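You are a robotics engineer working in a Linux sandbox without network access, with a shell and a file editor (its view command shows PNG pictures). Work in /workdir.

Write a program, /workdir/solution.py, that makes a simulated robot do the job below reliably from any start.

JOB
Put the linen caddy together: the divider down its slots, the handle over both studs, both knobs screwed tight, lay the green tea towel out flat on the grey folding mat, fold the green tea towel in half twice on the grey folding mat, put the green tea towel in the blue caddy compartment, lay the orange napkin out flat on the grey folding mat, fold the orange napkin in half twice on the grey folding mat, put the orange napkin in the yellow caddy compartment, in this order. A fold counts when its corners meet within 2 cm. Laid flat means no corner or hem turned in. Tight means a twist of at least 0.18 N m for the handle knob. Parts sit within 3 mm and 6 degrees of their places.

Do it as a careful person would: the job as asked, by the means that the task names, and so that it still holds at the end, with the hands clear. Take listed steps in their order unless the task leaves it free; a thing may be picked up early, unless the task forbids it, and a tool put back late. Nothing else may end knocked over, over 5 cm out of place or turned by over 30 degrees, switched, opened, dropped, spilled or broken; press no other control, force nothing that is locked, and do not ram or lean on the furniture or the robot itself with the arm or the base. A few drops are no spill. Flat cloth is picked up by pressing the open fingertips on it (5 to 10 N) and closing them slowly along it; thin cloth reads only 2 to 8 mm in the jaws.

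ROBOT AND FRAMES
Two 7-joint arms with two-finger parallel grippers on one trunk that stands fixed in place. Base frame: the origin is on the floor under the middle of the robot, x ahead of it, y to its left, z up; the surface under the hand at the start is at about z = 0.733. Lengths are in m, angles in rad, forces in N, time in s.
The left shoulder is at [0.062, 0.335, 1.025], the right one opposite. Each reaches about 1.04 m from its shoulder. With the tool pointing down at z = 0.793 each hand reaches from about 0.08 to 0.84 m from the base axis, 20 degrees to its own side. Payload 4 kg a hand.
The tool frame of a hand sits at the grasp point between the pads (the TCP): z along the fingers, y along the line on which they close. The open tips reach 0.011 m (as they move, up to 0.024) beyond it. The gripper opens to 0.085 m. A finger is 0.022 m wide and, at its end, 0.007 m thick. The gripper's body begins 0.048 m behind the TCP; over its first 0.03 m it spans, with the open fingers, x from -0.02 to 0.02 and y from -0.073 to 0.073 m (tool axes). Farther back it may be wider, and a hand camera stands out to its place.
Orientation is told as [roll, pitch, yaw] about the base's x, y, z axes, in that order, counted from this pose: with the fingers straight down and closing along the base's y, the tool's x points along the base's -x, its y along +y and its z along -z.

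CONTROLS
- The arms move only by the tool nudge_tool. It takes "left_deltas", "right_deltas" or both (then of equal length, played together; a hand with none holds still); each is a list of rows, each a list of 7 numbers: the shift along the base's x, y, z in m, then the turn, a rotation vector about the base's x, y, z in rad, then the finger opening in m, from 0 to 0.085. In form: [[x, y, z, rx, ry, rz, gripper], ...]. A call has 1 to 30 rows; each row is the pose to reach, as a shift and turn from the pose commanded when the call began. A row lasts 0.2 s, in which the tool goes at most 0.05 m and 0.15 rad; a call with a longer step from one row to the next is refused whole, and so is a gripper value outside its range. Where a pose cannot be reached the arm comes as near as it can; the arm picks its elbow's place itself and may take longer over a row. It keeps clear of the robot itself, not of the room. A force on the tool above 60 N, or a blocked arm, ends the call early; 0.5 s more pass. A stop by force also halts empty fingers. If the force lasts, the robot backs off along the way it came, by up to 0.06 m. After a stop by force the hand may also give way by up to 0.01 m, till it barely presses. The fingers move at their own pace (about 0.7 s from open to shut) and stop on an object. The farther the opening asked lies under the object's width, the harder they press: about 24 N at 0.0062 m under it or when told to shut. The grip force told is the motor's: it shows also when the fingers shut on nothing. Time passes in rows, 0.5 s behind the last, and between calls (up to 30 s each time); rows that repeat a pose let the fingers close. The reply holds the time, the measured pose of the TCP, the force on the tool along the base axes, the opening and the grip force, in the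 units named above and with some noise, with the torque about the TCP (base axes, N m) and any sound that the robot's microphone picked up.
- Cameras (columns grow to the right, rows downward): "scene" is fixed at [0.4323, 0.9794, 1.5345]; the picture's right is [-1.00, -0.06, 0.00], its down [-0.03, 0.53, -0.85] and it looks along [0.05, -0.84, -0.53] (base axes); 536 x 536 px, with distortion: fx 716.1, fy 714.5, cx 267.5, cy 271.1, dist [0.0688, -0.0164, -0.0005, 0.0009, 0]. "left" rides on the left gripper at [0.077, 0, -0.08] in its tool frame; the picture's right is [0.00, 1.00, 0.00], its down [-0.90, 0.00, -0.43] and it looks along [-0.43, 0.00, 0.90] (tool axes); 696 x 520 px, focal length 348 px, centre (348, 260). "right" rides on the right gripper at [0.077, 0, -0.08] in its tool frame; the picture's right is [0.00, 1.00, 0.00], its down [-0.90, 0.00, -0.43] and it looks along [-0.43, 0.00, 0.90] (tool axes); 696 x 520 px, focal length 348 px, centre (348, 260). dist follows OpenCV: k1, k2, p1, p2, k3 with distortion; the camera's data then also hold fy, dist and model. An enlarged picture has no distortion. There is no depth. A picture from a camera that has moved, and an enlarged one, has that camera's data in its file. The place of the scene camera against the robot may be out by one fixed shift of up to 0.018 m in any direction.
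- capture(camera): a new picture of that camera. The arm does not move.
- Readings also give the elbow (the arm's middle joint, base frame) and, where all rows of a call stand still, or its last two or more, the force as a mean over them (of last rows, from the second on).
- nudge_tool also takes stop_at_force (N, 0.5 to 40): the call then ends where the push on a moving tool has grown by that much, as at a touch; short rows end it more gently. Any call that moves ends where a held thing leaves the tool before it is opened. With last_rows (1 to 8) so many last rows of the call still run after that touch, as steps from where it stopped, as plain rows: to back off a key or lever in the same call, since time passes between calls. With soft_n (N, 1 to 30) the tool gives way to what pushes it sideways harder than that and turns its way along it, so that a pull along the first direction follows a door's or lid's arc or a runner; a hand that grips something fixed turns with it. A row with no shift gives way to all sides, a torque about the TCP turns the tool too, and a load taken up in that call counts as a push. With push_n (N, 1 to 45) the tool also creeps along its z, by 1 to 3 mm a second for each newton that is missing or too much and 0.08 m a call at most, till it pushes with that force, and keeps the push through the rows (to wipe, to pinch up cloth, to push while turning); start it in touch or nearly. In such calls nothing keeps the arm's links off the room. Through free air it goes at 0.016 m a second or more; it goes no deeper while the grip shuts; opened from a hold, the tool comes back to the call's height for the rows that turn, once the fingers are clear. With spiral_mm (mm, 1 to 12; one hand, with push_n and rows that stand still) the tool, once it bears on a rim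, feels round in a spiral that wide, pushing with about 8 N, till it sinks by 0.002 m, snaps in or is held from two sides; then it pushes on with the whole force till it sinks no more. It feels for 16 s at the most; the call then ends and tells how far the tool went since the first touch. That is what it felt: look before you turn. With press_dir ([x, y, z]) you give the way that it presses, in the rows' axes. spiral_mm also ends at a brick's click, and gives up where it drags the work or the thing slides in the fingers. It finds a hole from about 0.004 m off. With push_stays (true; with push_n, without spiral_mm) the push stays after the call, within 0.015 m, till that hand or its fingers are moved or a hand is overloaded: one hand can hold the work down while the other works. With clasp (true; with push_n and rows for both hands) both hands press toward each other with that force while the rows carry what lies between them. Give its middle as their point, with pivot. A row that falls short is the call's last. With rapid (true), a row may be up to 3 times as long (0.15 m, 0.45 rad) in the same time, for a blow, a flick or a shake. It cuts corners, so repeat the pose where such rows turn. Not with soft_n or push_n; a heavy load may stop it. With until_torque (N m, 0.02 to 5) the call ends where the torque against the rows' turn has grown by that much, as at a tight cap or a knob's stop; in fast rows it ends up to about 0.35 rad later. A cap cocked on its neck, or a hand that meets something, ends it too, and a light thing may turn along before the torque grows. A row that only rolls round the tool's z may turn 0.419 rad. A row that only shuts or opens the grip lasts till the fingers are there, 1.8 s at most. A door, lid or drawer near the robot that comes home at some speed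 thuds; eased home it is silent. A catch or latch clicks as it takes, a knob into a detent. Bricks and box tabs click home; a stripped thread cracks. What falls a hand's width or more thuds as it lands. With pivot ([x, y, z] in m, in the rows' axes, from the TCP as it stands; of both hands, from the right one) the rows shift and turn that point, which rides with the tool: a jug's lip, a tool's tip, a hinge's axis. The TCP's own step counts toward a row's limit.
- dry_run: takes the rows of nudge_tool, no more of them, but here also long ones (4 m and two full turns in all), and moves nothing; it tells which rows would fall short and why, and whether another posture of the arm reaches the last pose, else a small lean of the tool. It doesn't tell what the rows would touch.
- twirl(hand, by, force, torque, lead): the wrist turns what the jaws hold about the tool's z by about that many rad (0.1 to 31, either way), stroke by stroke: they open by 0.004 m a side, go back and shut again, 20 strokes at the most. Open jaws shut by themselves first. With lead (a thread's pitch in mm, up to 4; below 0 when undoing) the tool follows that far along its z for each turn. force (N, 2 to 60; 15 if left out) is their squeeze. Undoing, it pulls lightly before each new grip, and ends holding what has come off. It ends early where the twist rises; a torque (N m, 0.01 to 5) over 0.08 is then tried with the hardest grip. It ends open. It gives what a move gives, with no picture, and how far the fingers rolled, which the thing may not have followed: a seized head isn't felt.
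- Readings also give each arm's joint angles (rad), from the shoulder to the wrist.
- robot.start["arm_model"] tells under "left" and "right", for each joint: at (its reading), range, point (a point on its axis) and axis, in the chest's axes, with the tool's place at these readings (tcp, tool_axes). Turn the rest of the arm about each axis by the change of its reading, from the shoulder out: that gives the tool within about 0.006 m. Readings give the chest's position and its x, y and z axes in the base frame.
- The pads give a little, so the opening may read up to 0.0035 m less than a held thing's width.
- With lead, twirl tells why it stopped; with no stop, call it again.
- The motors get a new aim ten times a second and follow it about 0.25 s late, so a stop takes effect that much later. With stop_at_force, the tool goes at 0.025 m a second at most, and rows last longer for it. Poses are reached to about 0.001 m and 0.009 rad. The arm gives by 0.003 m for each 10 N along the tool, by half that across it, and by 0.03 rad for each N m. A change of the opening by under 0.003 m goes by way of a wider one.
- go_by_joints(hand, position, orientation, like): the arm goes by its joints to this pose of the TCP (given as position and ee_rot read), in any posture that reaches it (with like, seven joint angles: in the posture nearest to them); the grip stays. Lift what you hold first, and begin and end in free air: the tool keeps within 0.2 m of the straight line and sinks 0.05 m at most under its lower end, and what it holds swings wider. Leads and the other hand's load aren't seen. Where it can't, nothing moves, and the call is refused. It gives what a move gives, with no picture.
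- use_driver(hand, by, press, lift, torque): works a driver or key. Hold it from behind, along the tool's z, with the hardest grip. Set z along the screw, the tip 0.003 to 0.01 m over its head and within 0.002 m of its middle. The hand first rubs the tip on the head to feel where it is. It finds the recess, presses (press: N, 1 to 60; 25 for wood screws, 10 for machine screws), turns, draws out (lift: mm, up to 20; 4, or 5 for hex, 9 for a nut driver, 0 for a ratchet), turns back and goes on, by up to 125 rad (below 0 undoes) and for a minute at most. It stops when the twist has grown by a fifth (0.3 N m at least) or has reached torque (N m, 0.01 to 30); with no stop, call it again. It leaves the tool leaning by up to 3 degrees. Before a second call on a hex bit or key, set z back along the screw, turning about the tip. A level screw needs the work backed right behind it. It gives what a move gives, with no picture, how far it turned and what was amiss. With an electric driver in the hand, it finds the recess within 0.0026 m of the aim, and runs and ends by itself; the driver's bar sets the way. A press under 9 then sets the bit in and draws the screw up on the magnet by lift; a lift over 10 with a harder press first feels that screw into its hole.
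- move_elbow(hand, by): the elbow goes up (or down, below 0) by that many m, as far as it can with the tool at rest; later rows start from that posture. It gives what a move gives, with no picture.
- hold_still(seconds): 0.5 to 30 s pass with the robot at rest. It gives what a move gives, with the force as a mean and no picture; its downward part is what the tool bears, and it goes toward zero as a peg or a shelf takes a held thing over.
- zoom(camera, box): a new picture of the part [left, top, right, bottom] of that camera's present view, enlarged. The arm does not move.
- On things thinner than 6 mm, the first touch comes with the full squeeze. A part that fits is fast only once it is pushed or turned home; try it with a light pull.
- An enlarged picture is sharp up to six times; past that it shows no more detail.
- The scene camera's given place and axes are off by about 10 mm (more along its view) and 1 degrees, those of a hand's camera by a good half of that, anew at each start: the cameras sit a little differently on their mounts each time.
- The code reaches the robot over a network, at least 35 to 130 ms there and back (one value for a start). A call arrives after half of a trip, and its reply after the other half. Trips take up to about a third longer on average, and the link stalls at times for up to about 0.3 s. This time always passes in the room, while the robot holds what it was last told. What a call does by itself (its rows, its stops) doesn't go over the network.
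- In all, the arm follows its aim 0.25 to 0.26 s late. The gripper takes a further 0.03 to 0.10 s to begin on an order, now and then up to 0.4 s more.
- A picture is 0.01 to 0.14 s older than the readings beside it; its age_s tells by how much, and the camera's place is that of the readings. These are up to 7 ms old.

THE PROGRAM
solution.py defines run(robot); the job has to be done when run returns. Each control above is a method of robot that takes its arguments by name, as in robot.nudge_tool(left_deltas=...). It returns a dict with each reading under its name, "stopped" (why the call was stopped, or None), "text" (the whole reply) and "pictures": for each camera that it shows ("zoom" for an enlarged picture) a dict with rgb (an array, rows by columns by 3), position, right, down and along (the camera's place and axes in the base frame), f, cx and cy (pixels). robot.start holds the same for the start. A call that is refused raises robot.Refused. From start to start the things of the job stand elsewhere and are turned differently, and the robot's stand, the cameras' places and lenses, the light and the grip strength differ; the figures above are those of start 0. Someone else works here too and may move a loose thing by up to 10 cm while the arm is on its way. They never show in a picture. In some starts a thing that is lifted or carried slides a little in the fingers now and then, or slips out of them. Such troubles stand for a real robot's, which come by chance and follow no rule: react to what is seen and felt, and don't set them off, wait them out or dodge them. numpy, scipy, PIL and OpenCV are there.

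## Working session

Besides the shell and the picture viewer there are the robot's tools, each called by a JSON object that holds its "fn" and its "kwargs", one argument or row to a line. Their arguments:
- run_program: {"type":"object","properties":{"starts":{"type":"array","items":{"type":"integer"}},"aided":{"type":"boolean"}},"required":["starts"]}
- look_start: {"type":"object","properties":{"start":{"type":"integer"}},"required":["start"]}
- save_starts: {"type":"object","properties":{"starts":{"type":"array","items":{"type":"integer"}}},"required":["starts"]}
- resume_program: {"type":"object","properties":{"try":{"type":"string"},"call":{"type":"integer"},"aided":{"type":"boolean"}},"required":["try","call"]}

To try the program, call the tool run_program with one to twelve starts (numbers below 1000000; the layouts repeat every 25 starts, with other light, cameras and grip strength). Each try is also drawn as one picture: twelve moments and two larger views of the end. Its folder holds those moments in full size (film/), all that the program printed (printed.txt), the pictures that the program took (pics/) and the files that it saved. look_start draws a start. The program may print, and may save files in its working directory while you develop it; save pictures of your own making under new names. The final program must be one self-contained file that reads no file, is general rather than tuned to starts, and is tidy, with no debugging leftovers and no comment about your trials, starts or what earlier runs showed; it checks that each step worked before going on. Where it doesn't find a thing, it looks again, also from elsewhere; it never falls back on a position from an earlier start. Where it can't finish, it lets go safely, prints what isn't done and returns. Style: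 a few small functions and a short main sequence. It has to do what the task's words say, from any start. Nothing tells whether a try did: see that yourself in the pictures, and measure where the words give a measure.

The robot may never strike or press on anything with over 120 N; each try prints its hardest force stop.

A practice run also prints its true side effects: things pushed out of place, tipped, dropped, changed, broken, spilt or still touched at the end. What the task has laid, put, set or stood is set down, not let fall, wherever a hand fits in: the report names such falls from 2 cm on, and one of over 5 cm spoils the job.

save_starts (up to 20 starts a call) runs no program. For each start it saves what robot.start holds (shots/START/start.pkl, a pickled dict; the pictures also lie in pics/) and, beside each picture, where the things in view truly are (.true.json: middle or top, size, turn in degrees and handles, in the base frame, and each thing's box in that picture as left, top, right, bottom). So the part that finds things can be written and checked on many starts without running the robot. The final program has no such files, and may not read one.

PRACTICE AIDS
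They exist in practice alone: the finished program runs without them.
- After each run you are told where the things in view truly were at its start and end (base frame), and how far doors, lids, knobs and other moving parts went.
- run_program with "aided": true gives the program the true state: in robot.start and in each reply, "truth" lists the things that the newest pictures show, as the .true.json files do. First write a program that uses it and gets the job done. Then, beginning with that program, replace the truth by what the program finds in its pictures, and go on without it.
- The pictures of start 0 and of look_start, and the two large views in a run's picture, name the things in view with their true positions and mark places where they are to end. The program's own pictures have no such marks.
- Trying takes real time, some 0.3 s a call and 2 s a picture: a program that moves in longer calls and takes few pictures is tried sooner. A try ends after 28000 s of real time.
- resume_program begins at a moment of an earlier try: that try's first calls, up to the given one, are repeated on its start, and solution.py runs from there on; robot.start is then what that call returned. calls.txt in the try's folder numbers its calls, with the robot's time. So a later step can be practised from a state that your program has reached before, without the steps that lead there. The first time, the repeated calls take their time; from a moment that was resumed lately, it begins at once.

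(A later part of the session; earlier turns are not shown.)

View /workdir/runs/125_start211/film.png

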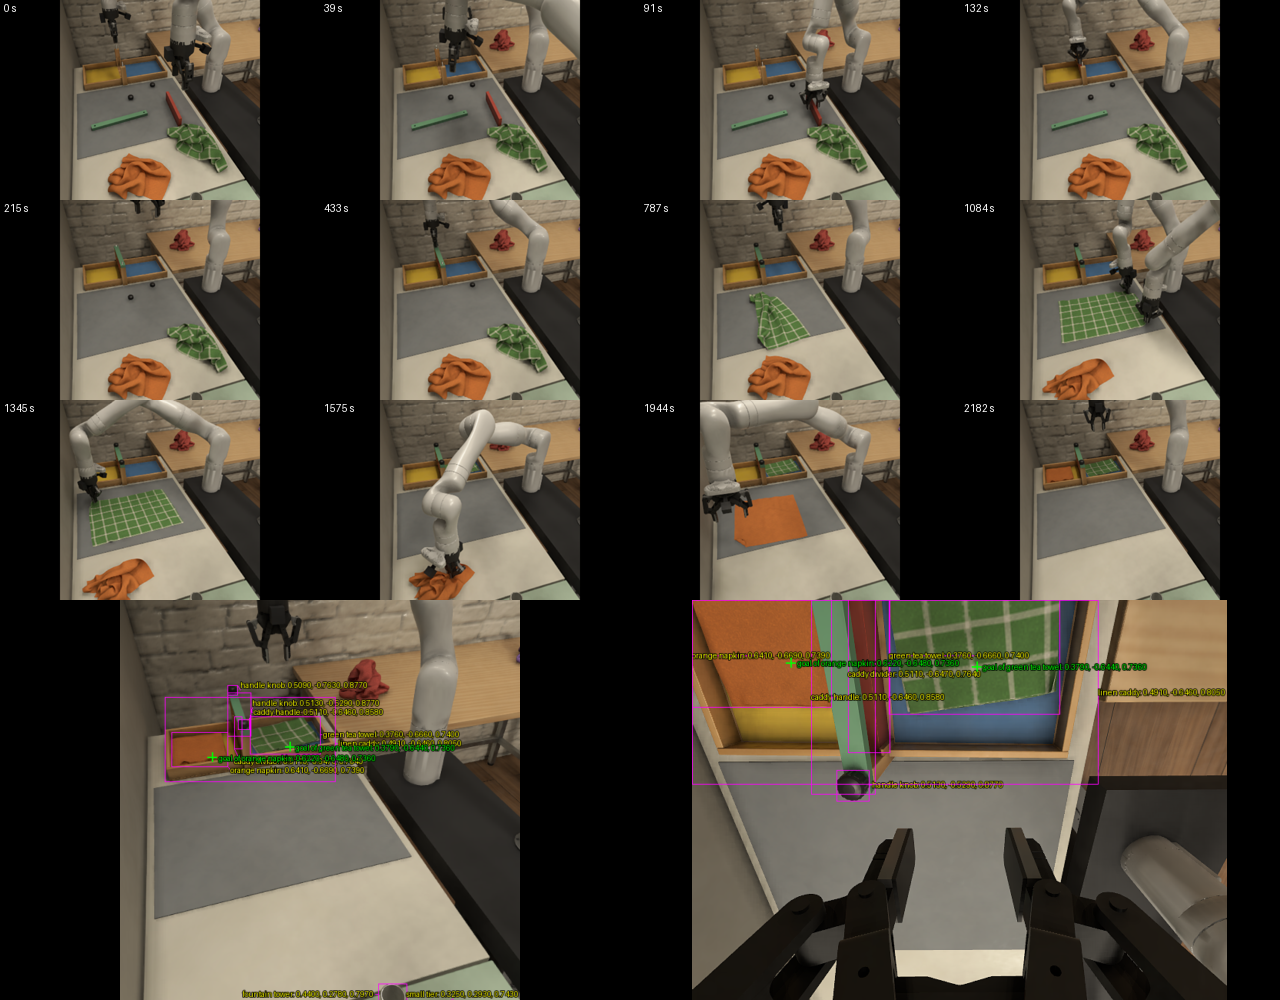

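```bash
cd /workdir && cat src/e_fold.py
```

```text
# ---------------------------------------------------------------- folding and stowing

RIDGE, GAPE = 0.044, 0.084  # the openings to pinch a ridge and to scoop
LAYER = 0.00055  # the least that a layer of cloth reads in the fingers
SCOOP_LEAN = {LEFT: 1.08, RIGHT: 1.0}


def ridge_grips(mat, shape):
    """The stances, with their cost, at the two ends of the line across the cloth's middle."""
    near_l, near_r, far_r, far_l = (corner.point for corner in shape.quad())
    across = unit(near_l + far_l - near_r - far_r)
    ends = {LEFT: (near_l + far_l) / 2 - 0.016 * across, RIGHT: (near_r + far_r) / 2 + 0.014 * across}
    for cost, poses in together({h: stances(h, mat, ends[h], np.cross(across, UP)) for h in HANDS}):
        if min(poses[hand][3] for hand in HANDS) > np.pi:
            yield cost + abs(poses[RIGHT][5]), poses


def fold_hanging(rig, mat, cloth, shape):
    """Lifts the cloth by its middle line and draws the hanging halves over the table's edge, which closes them up."""
    def hands(way):
        return {h: [tips_at(h, [edge + ahead, line + SIDE[h] * span / 2], up, 1.5 * np.pi, [-lean, poses[h][5]])
                    for ahead, up, lean in way] for h in HANDS}
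    poses, drop, edge = cheapest(ridge_grips(mat, shape)), shape.sides()[1::2].mean() / 2, mat.low[0] - 0.02
    line, span = mat.high[1] - 0.195, apart(*map(tips_of, poses.values()))
    rig.park(RIGHT)
    for hand in HANDS:
        touch_down(rig, hand, poses[hand], RIDGE)
    gather(rig, dict.fromkeys(HANDS, np.zeros(3)), RIDGE, 8)
    for up in (0.02, 0.06):
        rig.go({hand: shifted(poses[hand], up * UP) for hand in HANDS}, speed=0.1)
        check_hold(rig, HANDS)
    out = max(0.15 - edge, -0.09)
    rig.go(hands([(shape.middle[0] - edge, drop + 0.01, 0.45), (out, drop - 0.01, 0.65)]), speed=0.15)
    rig.go(hands([(out, drop - 0.05, 0.65), (-0.02, drop - 0.07, 0.55)]), speed=0.06)
    rig.go(hands([(0.06, 0.05, 0.45), (drop, 0.03, 0.45), (drop + 0.14, 0.018, 0.45)]), speed=0.12)
    rig.release([LEFT])
    return at([edge + 0.16 + drop / 2, line])


def turn_sideways(rig, mat, cloth, middle):
    """The right hand keeps its end of the fold, the left presses on the cloth, and together they give it a quarter turn.

    They end with a pull toward the fold, which draws out what the turn has bunched up.
    """
    def turned(p, part, upright):
        turn = Rotation.from_rotvec(-part * np.pi / 2 * UP)
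        aside = np.interp(part, [0, 0.375, 1], [middle[1], goal[1] + 0.045, goal[1] + 0.025])
        point = at([middle[0] + (goal - middle)[0] * part, aside], -0.003 * upright) + turn.apply(tips_of(p) - middle)
        return on_one_tip(point, p[3] - part * np.pi / 2, turn.apply(at(p[4:])) * (1 - upright), 0)
    goal = at([max(0.385, mat.low[0] + 0.055) + cloth.width / 2, -0.08 - cloth.length / 4])
    touch_down(rig, LEFT, tips_at(LEFT, middle + [-0.022, 0.01, 0], -0.005, 1.5 * np.pi, -0.3 * ASIDE), 0.07)
    parts = np.linspace(0, 1, 9)
    paths = {LEFT: [turned(shifted(rig.pose(LEFT), -0.0027 * UP), part, part) for part in parts],
             RIGHT: [turned(rig.pose(RIGHT), part, 0.9 * np.sin(np.pi * part)) for part in parts]}
    rig.go({hand: [*path, shifted(path[-1], -0.025 * ASIDE)] for hand, path in paths.items()}, speed=0.08)
    return cloth_in(cloth_plan(mat, rig.look(LEFT, at(goal, MAT_Z), 0.42, np.pi, 0.3)), cloth, mat)


def turn_back(rig, mat, cloth, shape):
    return slide(rig, mat, shape, at([min(0.5, mat.middle[0] - 0.055), mat.high[1] - 0.015 - cloth.width / 4]), np.pi / 2)


def scooping(hand, point, aim, opening=GAPE, roll=0.0, rise=0.0):
    """The pose of a hand that leans far over to point this way, with its lower fingertip at the point."""
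    return on_one_tip(point, aim + np.pi / 2 + roll, toward(aim) * (SCOOP_LEAN[hand] - rise), opening)


def scoop(rig, mat, hand, corner, edge, inward):
    """The other hand lifts a corner by a pinch across the fold, so that this one can slip a finger under the edge that
    runs from there. Gives the height at which that fingertip just clears the mat.
    """
    def lifting(up, slack):
        return tips_at(helper, hold + slack * corner.inward, up, held[3], 0.6 * along)

    def under(depth, aside, z):
        return scooping(hand, at(corner.point + depth * across + (gate + aside) * along, z), heading(across) - 0.25)
    helper, along = OTHER[hand], unit(edge)
    across = unit(corner.inward - along * (corner.inward @ along))
    hold = tips_of(rig.pose(RIGHT)) if hand == LEFT else corner.point + 0.009 * (across + along) + 0.018 * inward
    gate = (hold - corner.point) @ along + 0.042
    if hand == LEFT:
        rig.swing(LEFT, bent_back(LEFT, 1.2))
    rig.go({hand: [under(*((0.08, 0.16) if hand == LEFT else (0, 0.06)), MAT_Z + 0.07), under(-0.03, 0.06, MAT_Z + 0.025)]}, GAPE)
    z = rig.lower(hand, MAT_Z, 2) - under(0, 0, 0)[2] + 0.002
    rig.go({hand: under(-0.03, 0.06, z)})
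    if hand == RIGHT:
        retry(2, pinch, rig, LEFT, cheapest((cost + 0.1 * abs(p[3] - CAMERA_OUT[LEFT]), p)
                                            for cost, p in stances(LEFT, mat, hold, inward, 0, TILT)), inward)
    held = rig.pose(helper)
    rig.go({helper: [lifting(0.02, 0), lifting(0.06, 0.018)]}, speed=0.08)
    rig.go({hand: [under(-0.025, 0, z), under(0.045, 0, z), under(0.05, 0.02, z)]}, speed=0.05)
    rig.go({helper: lifting(0.04, 0), hand: under(0.04, max(0.03, edge @ along / 2 - gate), z)}, speed=0.05)
    return z


def clamp(rig, hand, tip, aim, layers):
    """Brings the upper finger down on the lower one, and checks that all layers are between them."""
    here = rig.pose(hand)
    rig.call("nudge_tool", **{f"{hand}_deltas": [rig.row(here, scooping(hand, tip + 0.003 * UP, aim, opening), opening)
                                                 for opening in np.linspace(GAPE, 0, 9)[1:]]})
    rig.grip[hand] = 0
    if rig.width(hand) < layers * LAYER:
        raise Failed("not all layers are in the fingers")


def fold_over(rig, mat, cloth, shape):
    """Turns the near half over onto the far half like a page: the left hand has its open corner, the right the other."""
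    def turning(start, end, part):
        reach = (1 - (0.24 if part < 0.5 else -0.1) * np.sin(2 * np.pi * part)) * np.exp(1j * np.pi * part)
        return (start + end) / 2 + (start - end) / 2 * reach.real + (apart(start, end) / 2 - 0.024) * reach.imag * UP
    near_l, near_r, far_r, far_l = shape.quad()
    left = unit(near_l.point - near_r.point)
    ahead, aim = np.cross(left, UP), heading(-left) + 0.3
    z = scoop(rig, mat, LEFT, near_r, near_l.point - near_r.point, left)
    start, end = at(near_l.point + 0.02 * ahead - 0.036 * left, z), far_l.point + (cloth.spring - 0.035) * ahead - 0.035 * left
    rig.go({LEFT: scooping(LEFT, start + 0.016 * ahead + 0.008 * left, aim + 1),
            RIGHT: shifted(rig.pose(RIGHT), -0.015 * UP - 0.006 * left)}, speed=0.05)
    rig.go({LEFT: [scooping(LEFT, start + (0.016 * ahead + 0.008 * left) * rest, aim + rest)
                   for rest in (0.8, 0.6, 0.4, 0.2, 0)]})
    clamp(rig, LEFT, start, aim, 2)
    rig.go({LEFT: [scooping(LEFT, start + 0.003 * UP, aim, 0, rise=rise) for rise in (0.8, 0)]})  # uncurls the tip
    held, parts = rig.pose(RIGHT), np.linspace(0, 1, 17)[1:]
    spine = at(tips_of(held), MAT_Z + 0.012), at(far_r.point - 0.024 * ahead + 0.022 * left, MAT_Z + 0.012)
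    rig.go({LEFT: [scooping(LEFT, turning(at(start, MAT_Z + 0.016), at(end, MAT_Z + 0.016), part), aim - 0.47 * part,
                            0, np.pi * part) for part in parts],
            RIGHT: [on_one_tip(turning(*spine, part), held[3] - np.pi * part, held[4:], 0) for part in parts]}, speed=0.08)
    here = rig.pose(LEFT)
    rig.go({LEFT: shifted(here, 0.012 * axes_of(here)[:, 1])}, 0.024, speed=0.03)
    rig.go({LEFT: [shifted(rig.pose(LEFT), 0.045 * left + up * UP) for up in (0.003, 0.06)]}, speed=0.08)
    rig.release([RIGHT], 0.012)
    return shape.middle + 0.07 * ahead


def find_floor(rig, cloth):
    floor = search(rig, f"{cloth.floor} compartment", lambda view: floor_in(view, cloth.floor))
    return floor_in(rig.look(RIGHT, floor.middle, 0.38, 0.5 * np.pi, 0.1), cloth.floor) or floor


def over_floor(mat, floor, aside):
    """A point of a compartment that keeps the hand a little farther from the handle."""
    return floor.middle + [0.012 * np.sign(floor.middle[0] - mat.middle[0]), aside, 0]


def stow(rig, mat, shape, floor):
    """Takes the packet by its spine and draws it over the caddy's rim, so that it settles flat in its compartment."""
    _, near, far, _ = shape.quad()
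    end = over_floor(mat, floor, -0.055)
    aim = heading(far.point - near.point) + np.pi / 2
    z = scoop(rig, mat, RIGHT, far, near.point - far.point, toward(aim))
    tip = at((near.point + far.point) / 2 + 0.032 * toward(aim), z)
    rig.go({LEFT: shifted(rig.pose(LEFT), -0.018 * UP)}, speed=0.05)
    rig.release([LEFT])
    rig.park(LEFT)
    rig.go({RIGHT: scooping(RIGHT, tip, aim)}, speed=0.05)
    clamp(rig, RIGHT, tip, aim, 4)
    run = at(end + 0.3 * ASIDE - tip)
    trails = [(part, np.pi / 2 + share * (heading(-run) - np.pi / 2)) for part, share in ((0.35, 0.7), (1, 0.9))]
    rig.go({RIGHT: [tips_at(RIGHT, tip + run * part, 0.01 + 0.015 * part, way + np.pi / 2, (1 - part / 2) * toward(way))
                    for part, way in trails]}, speed=0.08)
    way = ((0.24, 0.06), (0.2, 0.08), (0.12, 0.07), (0.05, 0.045), (0, 0.016))
    rig.go({RIGHT: [tips_at(RIGHT, end + ASIDE * back, up, np.pi) for back, up in way]}, speed=0.1)
    rig.release([RIGHT], 0.03)


def packet_in(rig, cloth, floor):
    """The shape of what hides a compartment's floor, or None."""
    plan = Plan(rig.look(RIGHT, floor.middle, 0.33, 0.5 * np.pi, 0.25), floor.middle + 0.006 * UP, 0.14)
    points = plan.grid - floor.middle
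    inside = np.abs(points @ np.array([floor.along, np.cross(UP, floor.along)]).T) < np.array([floor.length, floor.width]) / 2
    outlines = plan.outlines(opened(~coloured(plan.rgb, cloth.floor) & shrunk(inside.all(axis=2), 3), 4))
    return Shape(outlines[0]) if outlines else None


def neat(rig, mat, cloth, shape):
    """Whether a folded cloth has the size that it should, and its four corners meet."""
    corner = shape.quad()[0]
    return (measures(shape, cloth.length / 2, cloth.width / 2, 0.012)
            and spread(*corner_in(close_up(rig, mat, corner), mat, cloth, corner)) < 0.0185)


def take_out(rig, mat, cloth, floor, shape):
    aside = np.clip(shape.middle[1] - floor.middle[1], -0.06, 0.06)
    pinch(rig, RIGHT, tips_at(RIGHT, over_floor(mat, floor, aside + 0.018), 0, np.pi), ASIDE, 0.036)
    trail(rig, mat, cloth, RIGHT)
```

```bash
cd /workdir && cat dev/t_seqc.py; cat dev/mont.py; ls runs/125_start211/pics | grep png | tr '\n' ' '; head -5 runs/125_start211/calls.txt | cut -c1-200
```

```text
import sys,glob,pickle,os; sys.path.insert(0,'/workdir'); sys.path.insert(0,'/workdir/dev')
from solution import *
from mont import mont
def one(f):
    d=pickle.load(open(f,'rb')); pl=Plan.__new__(Plan); pl.rgb=d['rgb'].astype(np.float32); pl.seen=d['seen']; pl.corner=d['origin']; pl.step=d['step']
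    pl.grid=pl.points(np.moveaxis(np.indices(pl.seen.shape),0,-1)); cloth=Cloth(*d['cloth']); mat=Mat(*d['mat']); c0=Corner(*d['corner'])
    im=np.ascontiguousarray(np.uint8(pl.rgb.clip(0,255))); P=lambda p:tuple(int(c) for c in pl.cells(np.asarray(p))[::-1])
    try: s,c=corner_in(pl,mat,cloth,c0); k=curl(s,c)
    except Failed: c=c0; k=0; s=None
    T=np.array(d['truth']['own_corners']); t=T[np.argmin(apart(T,c0.point))]
    return d,pl,im,P,s,c,k,t
if __name__=='__main__':
    ims=[]
    for a in sys.argv[3:]:
        r,lo,hi=a.split(':')
        for f in sorted(glob.glob(f'/workdir/runs/{r[:3]}_start{r[4:]}/c*.pkl')):
            n=int(os.path.basename(f)[1:4])
            if int(lo)<=n<=int(hi):
                d,pl,im,P,s,c,k,t=one(f)
                cv2.circle(im,P(t),3,(255,0,255),1); cv2.circle(im,P(c.point),2,(0,0,255),-1)
                u=np.clip(P(c.point+0.02*c.inward),90,230); im=np.ascontiguousarray(im[u[1]-90:u[1]+90,u[0]-90:u[0]+90])
                cv2.putText(im,f"{r[4:]}.{n} k{k*1000:.0f} {(t-c.point)@c.inward*1000:.0f}/{(t[2]-.734)*1000:.0f}",(2,12),0,0.45,(255,255,0),1); ims.append(im[...,::-1])
    cv2.imwrite('/workdir/view/a.png',mont(ims,int(sys.argv[1]),int(sys.argv[2])))
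#!/usr/bin/env python3
"""mont.py out cols width files..."""
import sys, cv2, numpy as np, os
def mont(files, cols, w, label=True):
    ims=[]
    for f in files:
        im=cv2.imread(f) if isinstance(f,str) else f
        h=int(round(im.shape[0]*w/im.shape[1]))
        im=cv2.resize(im,(w,h),interpolation=cv2.INTER_AREA if w<im.shape[1] else cv2.INTER_CUBIC)
        if label and isinstance(f,str):
            t='/'.join(p for p in f.split('/')[-3:] if p not in('pics','runs'))[:-4].replace('_start','s').replace('__','_').replace('0.','.')
            cv2.putText(im,t,(3,13),0,0.42,(0,0,0),3); cv2.putText(im,t,(3,13),0,0.42,(0,255,255),1)
        ims.append(im)
    H=max(i.shape[0] for i in ims)
    ims=[np.pad(i,((0,H-i.shape[0]),(0,0),(0,0))) for i in ims]
    while len(ims)%cols: ims.append(np.zeros_like(ims[0]))
    return np.vstack([np.hstack(ims[r:r+cols]) for r in range(0,len(ims),cols)])
if __name__=='__main__':
    cv2.imwrite(sys.argv[1],mont(sys.argv[4:],int(sys.argv[2]),int(sys.argv[3])))
000_left.png 000_right.png 000_scene.png 005_right.png 007_right.png 010_right.png 012_right.png 015_right.png 017_right.png 020_right.png 024_right.png 028_left.png 030_left.png 033_left.png 035_left.png 038_left.png 045_right.png 048_right.png 050_right.png 053_right.png 055_right.png 057_right.png 059_right.png 062_right.png 066_right.png 109_right.png 111_right.png 113_right.png 115_right.png 118_right.png 120_right.png 155_right.png 157_right.png 159_right.png 161_right.png 164_right.png 191_right.png 193_right.png 195_right.png 197_right.png 199_right.png 234_right.png 236_right.png 249_right.png 273_right.png 285_right.png 298_right.png 322_right.png 325_right.png 326_zoom.png 329_right.png 330_zoom.png 340_right.png 341_zoom.png 343_right.png 344_zoom.png 355_right.png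 356_zoom.png 364_right.png 365_zoom.png 367_right.png 390_right.png 392_right.png 393_zoom.png 396_right.png 397_zoom.png 404_right.png 405_zoom.png 408_right.png 409_zoom.png 419_right.png 420_zoom.png 427_right.png 450_right.png 452_right.png 453_zoom.png 456_right.png 457_zoom.png 459_right.png 460_zoom.png 469_right.png 470_zoom.png 472_right.png 494_right.png 496_right.png 497_zoom.png 501_right.png 502_zoom.png 509_right.png 510_zoom.png 512_right.png 513_zoom.png 523_right.png 524_zoom.png 531_right.png 554_right.png 556_right.png 557_zoom.png 560_right.png 561_zoom.png 563_right.png 564_zoom.png 575_right.png 576_zoom.png 584_right.png 585_zoom.png 587_right.png 609_left.png 629_right.png 636_right.png 639_right.png 640_zoom.png 643_right.png 645_right.png 667_right.png 669_right.png 671_right.png 684_right.png 711_right.png 734_right.png 736_right.png 737_zoom.png 740_right.png 741_zoom.png 743_right.png 744_zoom.png 754_right.png 755_zoom.png 757_right.png 758_zoom.png 760_right.png 783_right.png 785_right.png 786_zoom.png 796_right.png 797_zoom.png 800_right.png 801_zoom.png 803_right.png 804_zoom.png 813_right.png 814_zoom.png 816_right.png 843_right.png 845_right.png 846_zoom.png 849_right.png 850_zoom.png 852_right.png 853_zoom.png 863_right.png 864_zoom.png 867_right.png 868_zoom.png 878_right.png 879_zoom.png 889_right.png 890_zoom.png 892_right.png 913_left.png 934_right.png 941_right.png 943_right.png 944_zoom.png 947_right.png 949_right.png 972_right.png 1 3.8 s nudge_tool
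2 6.2 s nudge_tool
3 8.2 s nudge_tool
4 8.3 s capture
5 9.3 s nudge_tool
```

```bash
cd /workdir && cat src/d_cloth.py
```

```text
# ---------------------------------------------------------------- seeing cloth

Cloth = namedtuple("Cloth", "name colour width length floor spring")  # spring: how far a folded half slips back
TOWEL = Cloth("green tea towel", "green", 0.29, 0.41, "blue", 0.012)
NAPKIN = Cloth("orange napkin", "orange", 0.31, 0.31, "yellow", 0.007)
# Its place on the outline, where its hems would meet, where the cloth ends, how far short, the way inward, its angle.
Corner = namedtuple("Corner", "index point tip short inward angle")


def line_through(points):
    """A point and the way of the line that most of the points follow."""
    dx, dy, x, y = cv2.fitLine(np.float32(points[:, :2] * 1000), cv2.DIST_HUBER, 1, 0.01, 0.001).ravel()
    way = at([dx, dy])
    return at([x / 1000, y / 1000], points[0, 2]), way * np.sign(way @ (points[-1] - points[0]))


class Shape:
    """A cloth's outline on the table, in even steps, counter-clockwise."""
    STEP = 0.002

    def __init__(self, outline):
        area = cv2.contourArea(np.float32(outline[:, :2]), oriented=True)
        outline = gaussian_filter1d(outline[::1 if area > 0 else -1], 1.5, axis=0, mode="wrap")
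        run = np.r_[0, np.cumsum(apart(outline[1:], outline[:-1]))]
        self.outline = np.column_stack([np.interp(np.arange(0, run[-1], self.STEP), run, c) for c in outline.T])
        self.area, self.middle = abs(area), self.outline.mean(axis=0)

    def stretch(self, index, start, end):
        steps = np.rint(np.linspace(start, end, 50) / self.STEP).astype(int)
        return self.outline.take(index + steps, axis=0, mode="wrap")

    def run(self, start, end):
        return (end - start) % len(self.outline) * self.STEP

    def corner(self, index, after=0.09, before=0.09):
        a, u = line_through(self.stretch(index, 0.03, max(after, 0.04)))
        b, v = line_through(self.stretch(index, -0.03, -max(before, 0.04)))
        angle = (heading(v) - heading(u) + 0.5) % (2 * np.pi) - 0.5
        point = a + u * np.cross(b - a, v)[2] / np.sin(angle) if 1 < angle < 2.2 else self.outline[index]
        inward, near = toward(heading(u) + angle / 2), self.stretch(index, -0.05, 0.05)
        aside = np.abs(np.cross(near - point, inward)[:, 2])
        short = ((near - point) @ inward)[aside < aside.min() + 0.008].min()
        return Corner(index, point, point + inward * short, short, inward, angle)

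    def corners(self):
        """All places where the outline turns sharply outward."""
        chords = (np.roll(self.outline, -40, axis=0) - np.roll(self.outline, -10, axis=0)) @ [1, 1j, 0]
        turn = gaussian_filter1d((np.angle(chords / np.roll(chords, 50)) + 2.2) % (2 * np.pi) - 2.2, 5, mode="wrap")
        return [self.corner(i) for i in np.flatnonzero((turn == maximum_filter1d(turn, 41, mode="wrap")) & (turn > 0.9))]

    def quad(self):
        """The near left, near right, far right and far left corners of the four-sided figure that fits."""
        turn = wrapped(heading(Box(self.outline).along), np.pi / 2)
        ends = [np.argmax(gaussian_filter1d(self.outline @ toward(turn + eighth * np.pi / 4), 10, mode="wrap"))
                for eighth in (3, 5, 7, 1)]
        return [self.corner(end, self.run(end, ends[i - 3]) - 0.03, self.run(ends[i - 1], end) - 0.03)
                for i, end in enumerate(ends)]

    def sides(self):
        """The lengths of that figure's near, right, far and left sides."""
        points = np.array([corner.point for corner in self.quad()])
        return apart(points, np.roll(points, -1, axis=0))

    def stray(self):
        """How far the outline strays from that figure."""
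        figure = np.float32([corner.point[:2] * 1000 for corner in self.quad()])
        return max(abs(cv2.pointPolygonTest(figure, tuple(p), True)) for p in self.outline[:, :2] * 1000) / 1000


def cloth_plan(mat, view):
    return Plan(view, mat.middle + [-0.025, 0.17, 0.003], 0.41, 0.0015)


def cloth_in(plan, cloth, mat, shade=0.0):
    """The shape of the cloth on or beside the mat, or None. On the mat, its pale stripes count in.

    What has less than this share of the cloth's brightness is left out as shade.
    """
    table = between(plan.grid, mat.low - [0.08, 0.01, 0], mat.high + [0.03, 0.35, 0])
    dyed = opened(coloured(plan.rgb, cloth.colour) & table & plan.seen, 1)
    bright = plan.rgb[..., :2].max(axis=2)
    pale = (bright > np.minimum(1.09 * plan.rgb[..., 2], 175)) & between(plan.grid, mat.low + 0.005, mat.high - 0.005)
    mask = dyed | shrunk(pale, 2) & ~shrunk(~dyed, round(0.018 / plan.step))
    mask = closed(mask & (bright * dyed.sum() >= shade * bright[dyed].sum()), 5)
    for outline in plan.outlines(mask)[:1]:
        shape = Shape(outline)
        shape.whole = np.sum(~shrunk(plan.seen, 3)[plan.cells(outline)]) < 5
        shape.plan, shape.mask = plan, mask
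        if shape.area > 0.004:
            return shape
    return None


def find_cloth(rig, mat, cloth, near):
    """The cloth's shape, if possible from a view that shows all of it."""
    shape = None
    for hand in HANDS[:1 + rig.twisted(RIGHT)]:
        rig.park(hand)
    for yaw, height in ((np.pi, 0.5), (np.pi, 0.58), (0.5 * np.pi, 0.55), (1.5 * np.pi, 0.55)):
        shape = cloth_in(cloth_plan(mat, rig.look(RIGHT, at(near, MAT_Z), height, yaw, 0.33)), cloth, mat) or shape
        if shape and shape.whole:
            break
        near = shape.middle if shape else mat.middle + 0.1 * ASIDE
    if shape is None:
        raise Failed(f"the {cloth.name} is nowhere to be seen")
    return shape


def close_up(rig, mat, corner):
    """An enlarged plan of a corner, seen aslant from outside, so that what stands higher seems to end short."""
    point, yaw = corner.point + 0.025 * corner.inward, heading(np.maximum(corner.inward, [0, -1, 0]))
    rig.park(LEFT)
    view = rig.look(RIGHT, np.minimum(point, mat.high - [0.09, -1, -1]), 0.3, yaw, 0.45)
    return Plan(rig.enlarge(RIGHT, view, point, 0.075), point, 0.08, 0.0005)


def corner_in(plan, mat, cloth, corner):
    """The shape in a close-up, and its corner."""
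    shape = cloth_in(plan, cloth, mat, 0.6)
    if shape is None:
        raise Failed(f"the {cloth.name} is not where it was seen")
    return shape, shape.corner(np.argmin(apart(shape.outline, corner.point - 0.03 * corner.inward)), 0.07, 0.07)


def curl(shape, corner):
    """Grows with how short and how blunt a corner ends."""
    chords = apart(shape.stretch(corner.index, -0.038, 0.01), shape.stretch(corner.index, -0.01, 0.038))
    return corner.short + 1.5 * (chords.min() - 0.0205)


def spread(shape, corner):
    """How far apart the layers at a corner end, from the dark lines under their hems."""
    plan, light = shape.plan, cv2.GaussianBlur(np.log(shape.plan.rgb[..., :2].max(axis=2) + 1), (0, 0), 0.7)
    dark = cv2.morphologyEx(light, cv2.MORPH_BLACKHAT, disc(4)) > 0.1
    lines = np.vstack([corner.point, shape.stretch(corner.index, -0.03, 0.03),
                       *plan.outlines(dark & shrunk(binary_fill_holes(shape.mask), 3))])
    depths = (lines - corner.point) @ np.transpose([toward(heading(corner.inward) + side * (np.pi - corner.angle) / 2) for side in (1, -1)])
    depths = depths[depths.max(axis=1) < 0.035 + depths.min(axis=1)]
    return np.hypot(*np.max(depths * (depths <= depths[:, ::-1]), axis=0))


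# ---------------------------------------------------------------- handling cloth

INSIDE, OUTSIDE, TILT = 0.03, 0.012, 0.05  # how the fingertips stand astride an edge that they pinch


def room(mat, p):
    """How far a hand at this pose is from the wall behind the mat and from the caddy beside it."""
    balls = hull_of(p)
    handle = np.maximum((balls - at([mat.middle[0] + 0.01, mat.low[1] - 0.02], 0.875)), [-1, 0, 0])
    rim = np.maximum(balls - at([0, mat.low[1] - 0.015], 0.777), 0)[:, 1:]
    free = [mat.high[0] + 0.02 - balls[:, 0], np.linalg.norm(handle, axis=1) - 0.022, np.linalg.norm(rim, axis=1)]
    return (np.min(free, axis=0) - HULL[:, 3]).min()


def kept_clear(mat, p):
    """The pose, moved toward the mat's middle as far as the wall and the caddy ask."""
    moved = (shifted(p, by * unit(at(mat.middle - p[:3]))) for by in np.arange(0, 0.2, 0.004))
    return next((q for q in moved if room(mat, q) > 0.014), p)


def tips_of(p):
    return p[:3] + axes_of(p)[:, 2] * TIP


def tips_at(hand, point, height, yaw, lean=(0, 0)):
    """The pose with the fingertips at this height over a point of the mat."""
    return reaching(hand, at(point, MAT_Z + height), yaw, lean, offset=(0, 0, TIP))


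def stances(hand, mat, point, inward, turn=0.0, tilt=0.0):
    """Poses with the fingertips on a point and closing this way, that leave the wrist this turn; each with its cost."""
    low = heading(point - SHOULDER[hand]) + 0.3
    for lean, yaw in product(np.arange(-0.7, 0.71, 0.05), heading(inward) + np.pi * np.arange(-1.5, 3)):
        if low < min(yaw, yaw + turn) and max(yaw, yaw + turn) < low + 5.68:
            p = on_one_tip(at(point, MAT_Z), yaw, inward * tilt + np.cross(UP, inward) * lean, 0)
            if reaches(hand, p) and room(mat, p) > 0.005:
                yield abs(lean) + 10 * max(0.025 - room(mat, p), 0), p


def hold_of(corner):
    """Where the inner fingertip goes to pinch a corner."""
    return corner.tip + corner.inward * np.clip(INSIDE - corner.short, 0.018, INSIDE)


def together(options):
    """The pairs of the hands' stances that leave room for each other, each with its cost."""
    for (a, left), (b, right) in product(options[LEFT], options[RIGHT]):
        if gap(left, right) > 0.005:
            yield a + b, {LEFT: left, RIGHT: right}


def cheapest(options):
    best = min(options, key=lambda option: option[0], default=None)
    if best is None:
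        raise Failed("the cloth lies where the hands cannot get at it")
    return best[1]


def touch_down(rig, hand, stance, opening, clear=0.9):
    rig.travel({hand: drawn_back(stance, 0.06)}, opening, clear)
    rig.move({hand: shifted(stance, 0.018 * UP)}, speed=0.1)
    if apart(rig.pose(hand), stance) > 0.01 or rig.move({hand: shifted(stance, -0.02 * UP)}, stop_at_force=3):
        raise Failed("the arm does not get to the cloth")


def gather(rig, slides, opening, force):
    """Presses the fingertips on the cloth and closes them slowly, while each hand slides by that much."""
    parts = np.r_[0, 0, np.linspace(0, 1, round(opening / 0.007) + 1)]
    rig.call("nudge_tool", push_n=force, **{
        f"{hand}_deltas": [np.r_[slide * part, 0, 0, 0, opening * (1 - part)].tolist() for part in parts]
        for hand, slide in slides.items()})
    rig.grip.update(dict.fromkeys(slides, 0))
    check_hold(rig, slides)


def holds(rig, hand):
    return rig.grip[hand] == 0 and 0.0004 < rig.width(hand) < 0.02


def check_hold(rig, hands):
    if not all(holds(rig, hand) for hand in hands):
        raise Failed("the pinch took no cloth")


def pinch(rig, hand, stance, inward, opening=INSIDE + OUTSIDE):
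    """Presses the inner fingertip on the cloth, and draws the other up to it. If that misses, a deeper pinch follows."""
    across = axes_of(stance)[:, 1]
    slide = across * np.sign(across @ inward) * opening / 2
    touch_down(rig, hand, shifted(stance, -slide), opening)
    try:
        gather(rig, {hand: slide}, opening, 6)
    except Failed:
        flat = stance[4:] - inward[:2] * (stance[4:] @ inward[:2])
        rig.go({hand: shifted(stance, 0.02 * UP)})
        touch_down(rig, hand, on_one_tip(tips_of(stance) - 0.5 * slide, stance[3], flat, 0), opening, 0)
        gather(rig, {hand: slide}, opening, 9)


def pinch_both(rig, corners, poses):
    """The nearer hand goes first, since the other arm has to reach over it."""
    for hand in sorted(HANDS, key=lambda h: poses[h][0] + 0.05 * SIDE[h]):
        if hand == LEFT and rig.grip[RIGHT]:
            rig.park(RIGHT)
        pinch(rig, hand, poses[hand], corners[hand].inward)


def holding(hand, point, height, yaw, turn):
    """The pose, turned off the yaw of a hanging cloth, that holds a corner with no slack in the hem between the hands."""
    lean = min(np.arccos(min(np.sqrt(0.5) / np.cos(turn), 1)), 4 * height)
    return tips_at(hand, point, height, yaw + turn, toward(turn - SIDE[hand] * np.pi / 2) * lean)


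def handier(rig, mat, point, inward):
    """The hand that gets at a point better, and its stance. The other one makes room."""
    hand, stance = cheapest((cost + 0.2 * (h == LEFT), (h, p)) for h in HANDS for cost, p in stances(h, mat, point, inward))
    rig.park(OTHER[hand])
    return hand, stance


def uncurl(rig, mat, corner):
    """Nips a tip that stands up or lies turned in, and bends its crease the other way by turning the whole corner over
    and back. False if there is no such tip to nip.
    """
    crease, inward = max(corner.short - 0.002, 0.013), corner.inward
    start, foot, opening = corner.point + 1.5 * crease * inward, corner.point + crease * inward, crease + 0.028
    hand, stance = handier(rig, mat, foot, inward)
    poses = [on_one_tip(at(foot + (start - foot) * rest, MAT_Z), stance[3], stance[4:], opening * rest, 0)
             for rest in np.linspace(1, 0, 7)]
    touch_down(rig, hand, poses[0], opening)
    rig.call("nudge_tool", **{f"{hand}_deltas": [rig.row(poses[0], shifted(p, 0.0025 * UP), o)
                                                 for p, o in zip(poses, np.linspace(opening, 0, 7))]})
    rig.grip[hand] = 0
    nipped = holds(rig, hand)
    if nipped:
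        leaning = [tips_at(hand, foot + 0.12 * inward, 0.002, stance[3], lean * inward) for lean in np.linspace(0.6, 0, 7)]
        over = next((p for p in leaning if room(mat, p) > 0.015), leaning[-1])
        way = [shifted(poses[-1], 0.003 * inward + 0.022 * UP), shifted(poses[-1], 0.03 * inward + 0.045 * UP),
               shifted(poses[-1], 0.075 * inward + 0.045 * UP), shifted(over, 0.018 * UP)]
        rig.go({hand: [*way, over]}, speed=0.08)
        rig.go({hand: way[::-1]}, speed=0.08)
    rig.release([hand])
    return nipped


def slide(rig, mat, shape, goal, turn):
    """Presses the open fingers on a folded cloth, slides it to a goal and turns it square, by about that much."""
    box = Box(shape.outline)
    turn = 1.05 * (turn - wrapped(heading(box.along), np.pi / 2))  # the cloth lags a little behind the hand
    stance = cheapest((cost + 0.01 * abs(p[3] + turn / 2 - np.pi), p)
                      for cost, p in stances(RIGHT, mat, box.middle, box.along, turn))
    touch_down(rig, RIGHT, stance, OPEN)
    rig.drag(RIGHT, goal - box.middle, turn)
    return goal


# ---------------------------------------------------------------- laying a cloth out flat

SLANT = unit([0.45, -0.89, 0])  # the line along which a cloth is drawn out, clear of the caddy and the other cloth


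def near_left(mat, cloth):
    """Where a cloth that is laid out has its near left corner."""
    return at([max(mat.low[0] + 0.025, min(0.39, mat.high[0] - 0.06 - cloth.length)), mat.high[1] - 0.04])


def trail(rig, mat, cloth, hand):
    """Lets the cloth hang from one hand and trails it onto the mat, so that corners come free."""
    drop, end, here = np.hypot(cloth.width, cloth.length), near_left(mat, TOWEL) + [0.29, -0.28, 0], rig.pose(hand)
    rig.go({hand: [tips_at(hand, here, max(0.7 * drop, tips_of(here)[2] - MAT_Z), here[3]), tips_at(hand, end - SLANT * (drop + 0.07), drop, 3.6)]})
    rig.go({hand: [tips_at(hand, end - SLANT * back, up, 3.6) for back, up in ((0.25, 0.25), (0.03, 0.08), (0, 0.015))]})
    rig.release([hand])
    return end - SLANT * drop * 0.4


def set_down(rig, mat, cloth):
    """After a mishap: frees the hands, and brings a cloth that is still in the air back onto the mat."""
    bearers = [hand for hand in HANDS if holds(rig, hand) and tips_of(rig.pose(hand))[2] > MAT_Z + 0.03]
    for hand in HANDS:
        if hand not in bearers[-1:] and (rig.grip[hand] == 0 or rig.pose(hand)[2] < 0.85):
            rig.release([hand], max(rig.grip[hand], 0.045))
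    for hand in bearers[-1:]:
        rig.park(OTHER[hand])
        trail(rig, mat, cloth, hand)


def inner_points(shape):
    """The points that lie well inside a shape."""
    inside = cv2.fillPoly(np.zeros(shape.mask.shape, np.uint8), [np.int32(shape.plan.cells(shape.outline)[::-1]).T], 1)
    depth = cv2.distanceTransform(inside, cv2.DIST_L2, 5) * shape.plan.step
    return shape.plan.points(np.argwhere(depth > min(0.025, 0.8 * depth.max())))


def off(points, shape):
    """How far points are from a shape, if there is one."""
    return apart(points[:, None], shape.outline[::5]).min(axis=1) if shape else np.ones(len(points))


def loose_part(mat, shape, other):
    """A point of the cloth that is within easy reach, clear of the other cloth and, on the mat, far from the middle."""
    points, handy = inner_points(shape), at([0.45, mat.middle[1]]) + np.random.normal(0, 0.06, 3)
    cost = apart(points, handy) - 1.2 * apart(points, shape.middle) * (points[:, 1] < mat.high[1])
    return points[np.argmin(cost - 5 * np.minimum(off(points, other), 0.07))]


def move_aside(rig, mat, other, shape):
    """Draws the nearest part of the other cloth away, toward the back of the table beside the mat."""
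    points = inner_points(other)
    point = points[np.argmin(np.abs(off(points, shape) - 0.05) + 0.2 * apart(points, mat.middle))]
    rig.park(RIGHT)
    pinch(rig, LEFT, cheapest(stances(LEFT, mat, point + 0.02 * ASIDE, ASIDE)), ASIDE, 0.04)
    end, yaw = mat.high + [-0.06, 0.15, 0], rig.pose(LEFT)[3]
    rig.go({LEFT: [kept_clear(mat, tips_at(LEFT, p, up, yaw, 0.4 * AHEAD)) for p, up in ((point, 0.1), (end, 0.1), (end, 0.03))]})
    rig.release([LEFT])


def draw_out(rig, mat, cloth, point):
    """Trails the cloth onto the mat by a pinch of its top layer."""
    across = np.cross(UP, unit(at(point - SHOULDER[RIGHT])))
    pinch(rig, RIGHT, cheapest(stances(RIGHT, mat, point + across * 0.02, across)), across, 0.04)
    return trail(rig, mat, cloth, RIGHT)


def doubt(shape, cloth, a, b):
    """How unlike the two ends of one hem these corners look."""
    run, chord = shape.run(a.index, b.index), apart(a.tip, b.tip)
    length = min(abs(run - cloth.width), abs(run - cloth.length) + 0.1 * shape.area / (cloth.width * cloth.length))
    return length / 0.04 + (run - chord) / 0.05 + (abs(a.angle - np.pi / 2) + abs(b.angle - np.pi / 2)) / 0.5


def hem_grips(mat, cloth, shape, idle):
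    """The ways to take the likelier hems: cost, then the hands' corners, stances and turns to hold the hem across.

    After idle rounds the costs are blurred, so that another way gets its turn.
    """
    pairs = [(a, b) for a, b in permutations(shape.corners(), 2) if apart(a.tip, b.tip) > 0.19]
    for pair in [pair for pair in pairs if doubt(shape, cloth, *pair) < 4.5]:
        for same_side_up, (a, b) in enumerate((pair, pair[::-1])):
            swing = wrapped(np.pi / 2 - heading(a.tip - b.tip))
            corners = {LEFT: a, RIGHT: b}
            turns = {h: swing + wrapped(-heading(c.inward) - swing, np.pi) for h, c in corners.items()}
            blur = np.random.normal(-0.6 * abs(swing) * (idle % 2), 0.1 + 0.3 * idle)
            if abs(swing + heading(a.tip + b.tip)) < 1.85:
                for cost, poses in together({h: stances(h, mat, hold_of(c), c.inward, turns[h] + SIDE[h] * np.pi / 4, TILT)
                                             for h, c in corners.items()}):
                    yield doubt(shape, cloth, *pair) + cost + same_side_up + 0.3 * abs(swing) + blur, (corners, poses, turns)


def pull_taut(rig, longest, share=0.5):
    """Draws the hands apart, the left by this share, till the cloth is taut; how far apart the fingertips end."""
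    left, right = rig.pose(LEFT), rig.pose(RIGHT)
    more = unit(tips_of(left) - tips_of(right)) * (longest - apart(tips_of(left), tips_of(right)))
    paths = {LEFT: shifted(left, more * share), RIGHT: shifted(right, more * (share - 1))}
    if rig.move(paths, speed=0.015 * share, stop_at_force=1.2):
        rig.go({LEFT: left, RIGHT: right})
        raise Failed("the cloth does not come taut between the hands")
    return apart(*(tips_of(rig.pose(hand)) for hand in HANDS))


def lay_by_hem(rig, mat, cloth, corners, poses, turns):
    """Lets the cloth hang from both hands, stretches it and lays it down away from the robot."""
    def hands(span, way):
        wide = min(span, 0.385)
        right = np.maximum(near_left(mat, cloth) - ASIDE * (0.015 + wide), [0, mat.low[1] + 0.08, 0])
        places = {LEFT: right + ASIDE * wide, RIGHT: right + AHEAD * np.sqrt(span ** 2 - wide ** 2)}
        return {h: [kept_clear(mat, holding(h, places[h] + AHEAD * ahead, up, poses[h][3] + turns[h], SIDE[h] * turn))
                    for ahead, up, turn in way] for h in HANDS}
    pinch_both(rig, corners, poses)
    rig.go({hand: tips_at(hand, poses[hand], 0.2, poses[hand][3], poses[hand][4:]) for hand in HANDS})
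    rig.go(hands(max(0.2, apart(*poses.values()) - 0.01), [(0.0, cloth.length + 0.04, 0)]))
    span = pull_taut(rig, np.hypot(cloth.width, cloth.length) + 0.03, 1) - 0.006
    drop = min(cloth.length, cloth.width * cloth.length / (span + 0.035))
    rig.go(hands(span, [(-0.09, drop + 0.01, 0)]), speed=0.1)
    rig.go(hands(span, [(0.06, drop - 0.08, 0.1), (drop - 0.17, 0.13, 0.4), (drop - 0.12, 0.08, 0.65),
                        (drop - 0.06, 0.032, np.pi / 4), (drop - 0.035, 0.026, np.pi / 4)]), speed=0.15)
    rig.release(HANDS)
    return near_left(mat, cloth) + [drop / 2, -span / 2, 0]


def measures(shape, deep, wide, within):
    """Whether the shape is a rectangle of this size, roughly square to the robot."""
    return np.abs(shape.sides() - [wide, deep] * 2).max() < within and shape.stray() < within


def lies_flat(mat, cloth, shape, leeway):
    return (shape.area > 0.96 * cloth.width * cloth.length and measures(shape, cloth.length, cloth.width, 0.014)
            and all(c.short < 0.0045 + leeway / 2 and between(c.point, mat.low - 0.005, mat.high + 0.005) for c in shape.quad())
            and any(ridge_grips(mat, shape)))


def tidy_corner(rig, mat, cloth, due):
    """Looks at a corner from close by, uncurls it as long as that helps, and draws out a pleat. Gives the curl left."""
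    corner, worst = due, 0.035
    for enough in (0.0115, 0.013, 0.014, np.inf):
        shape, corner = corner_in(close_up(rig, mat, corner), mat, cloth, corner)
        bend = curl(shape, corner)
        if not (enough < bend < worst and uncurl(rig, mat, corner)):
            break
        worst = min(worst - 0.005, bend + 0.002)
    slack = (corner.tip - due.point) @ due.inward - max(corner.short, 0.003)
    if slack > 0.007 and bend < 0.014:
        hand, stance = handier(rig, mat, corner.tip + 0.008 * due.inward, due.inward)
        touch_down(rig, hand, stance, 0.001)
        rig.drag(hand, -slack * due.inward)
    return bend


def lay_flat(rig, mat, cloth):
    """Each laying frees the corners that hang lowest, and the next one takes the cloth by these."""
    near, best, idle, leeway = mat.middle + 0.2 * ASIDE, 0, 0, 0.015
    for _ in range(40):
        retry(3, set_down, rig, mat, cloth)
        shape = find_cloth(rig, mat, cloth, near)
        other = cloth_in(shape.plan, NAPKIN, mat) if cloth is TOWEL else None
        near, share = shape.middle, shape.area / (cloth.width * cloth.length)
        best, idle = (share, 0) if share > best + 0.03 else (best, idle + 1)
        try:
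            if near[1] < mat.high[1] and off(shape.outline, other).min() < 0.035:
                move_aside(rig, mat, other, shape)
                best = 0
                continue
            if share > 0.91:
                lengthwise = measures(shape, cloth.length, cloth.width, 0.045)
                bends = [tidy_corner(rig, mat, cloth, c) for c in shape.quad()
                         if c.short < 0.05 and (lengthwise or c.short > 0.012)]
                shape = find_cloth(rig, mat, cloth, near)
                if max(bends, default=1) < leeway and lies_flat(mat, cloth, shape, leeway):
                    return shape
                leeway = min(leeway + 0.002 * lengthwise, 0.02)
            ways = list(hem_grips(mat, cloth, shape, idle)) if share > 0.3 + 0.14 * idle and near[1] < mat.high[1] else []
            if ways:
                near = lay_by_hem(rig, mat, cloth, *cheapest(ways))
            else:
                near = draw_out(rig, mat, cloth, loose_part(mat, shape, other))
            best = min(best, 0.88) if ways else 0
        except Failed as trouble:
            print(f"Trying again: {trouble}.")
    raise Failed(f"the {cloth.name} does not come to lie flat")
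```

```bash
cd /workdir && P=runs/125_start211/pics; Q=runs/125_start207/pics; ls $Q | grep png | tail -12 | tr '\n' ' '; python dev/mont.py view/a.png 3 520 $P/639_right.png $P/640_zoom.png $P/667_right.png $(ls $Q/*.png | tail -5 | head -2) $(ls $Q/*.png | tail -1)
```

```text
705_zoom.png 715_right.png 716_zoom.png 718_right.png 740_left.png 761_right.png 768_right.png 770_right.png 771_zoom.png 774_right.png 776_right.png 804_right.png 
```

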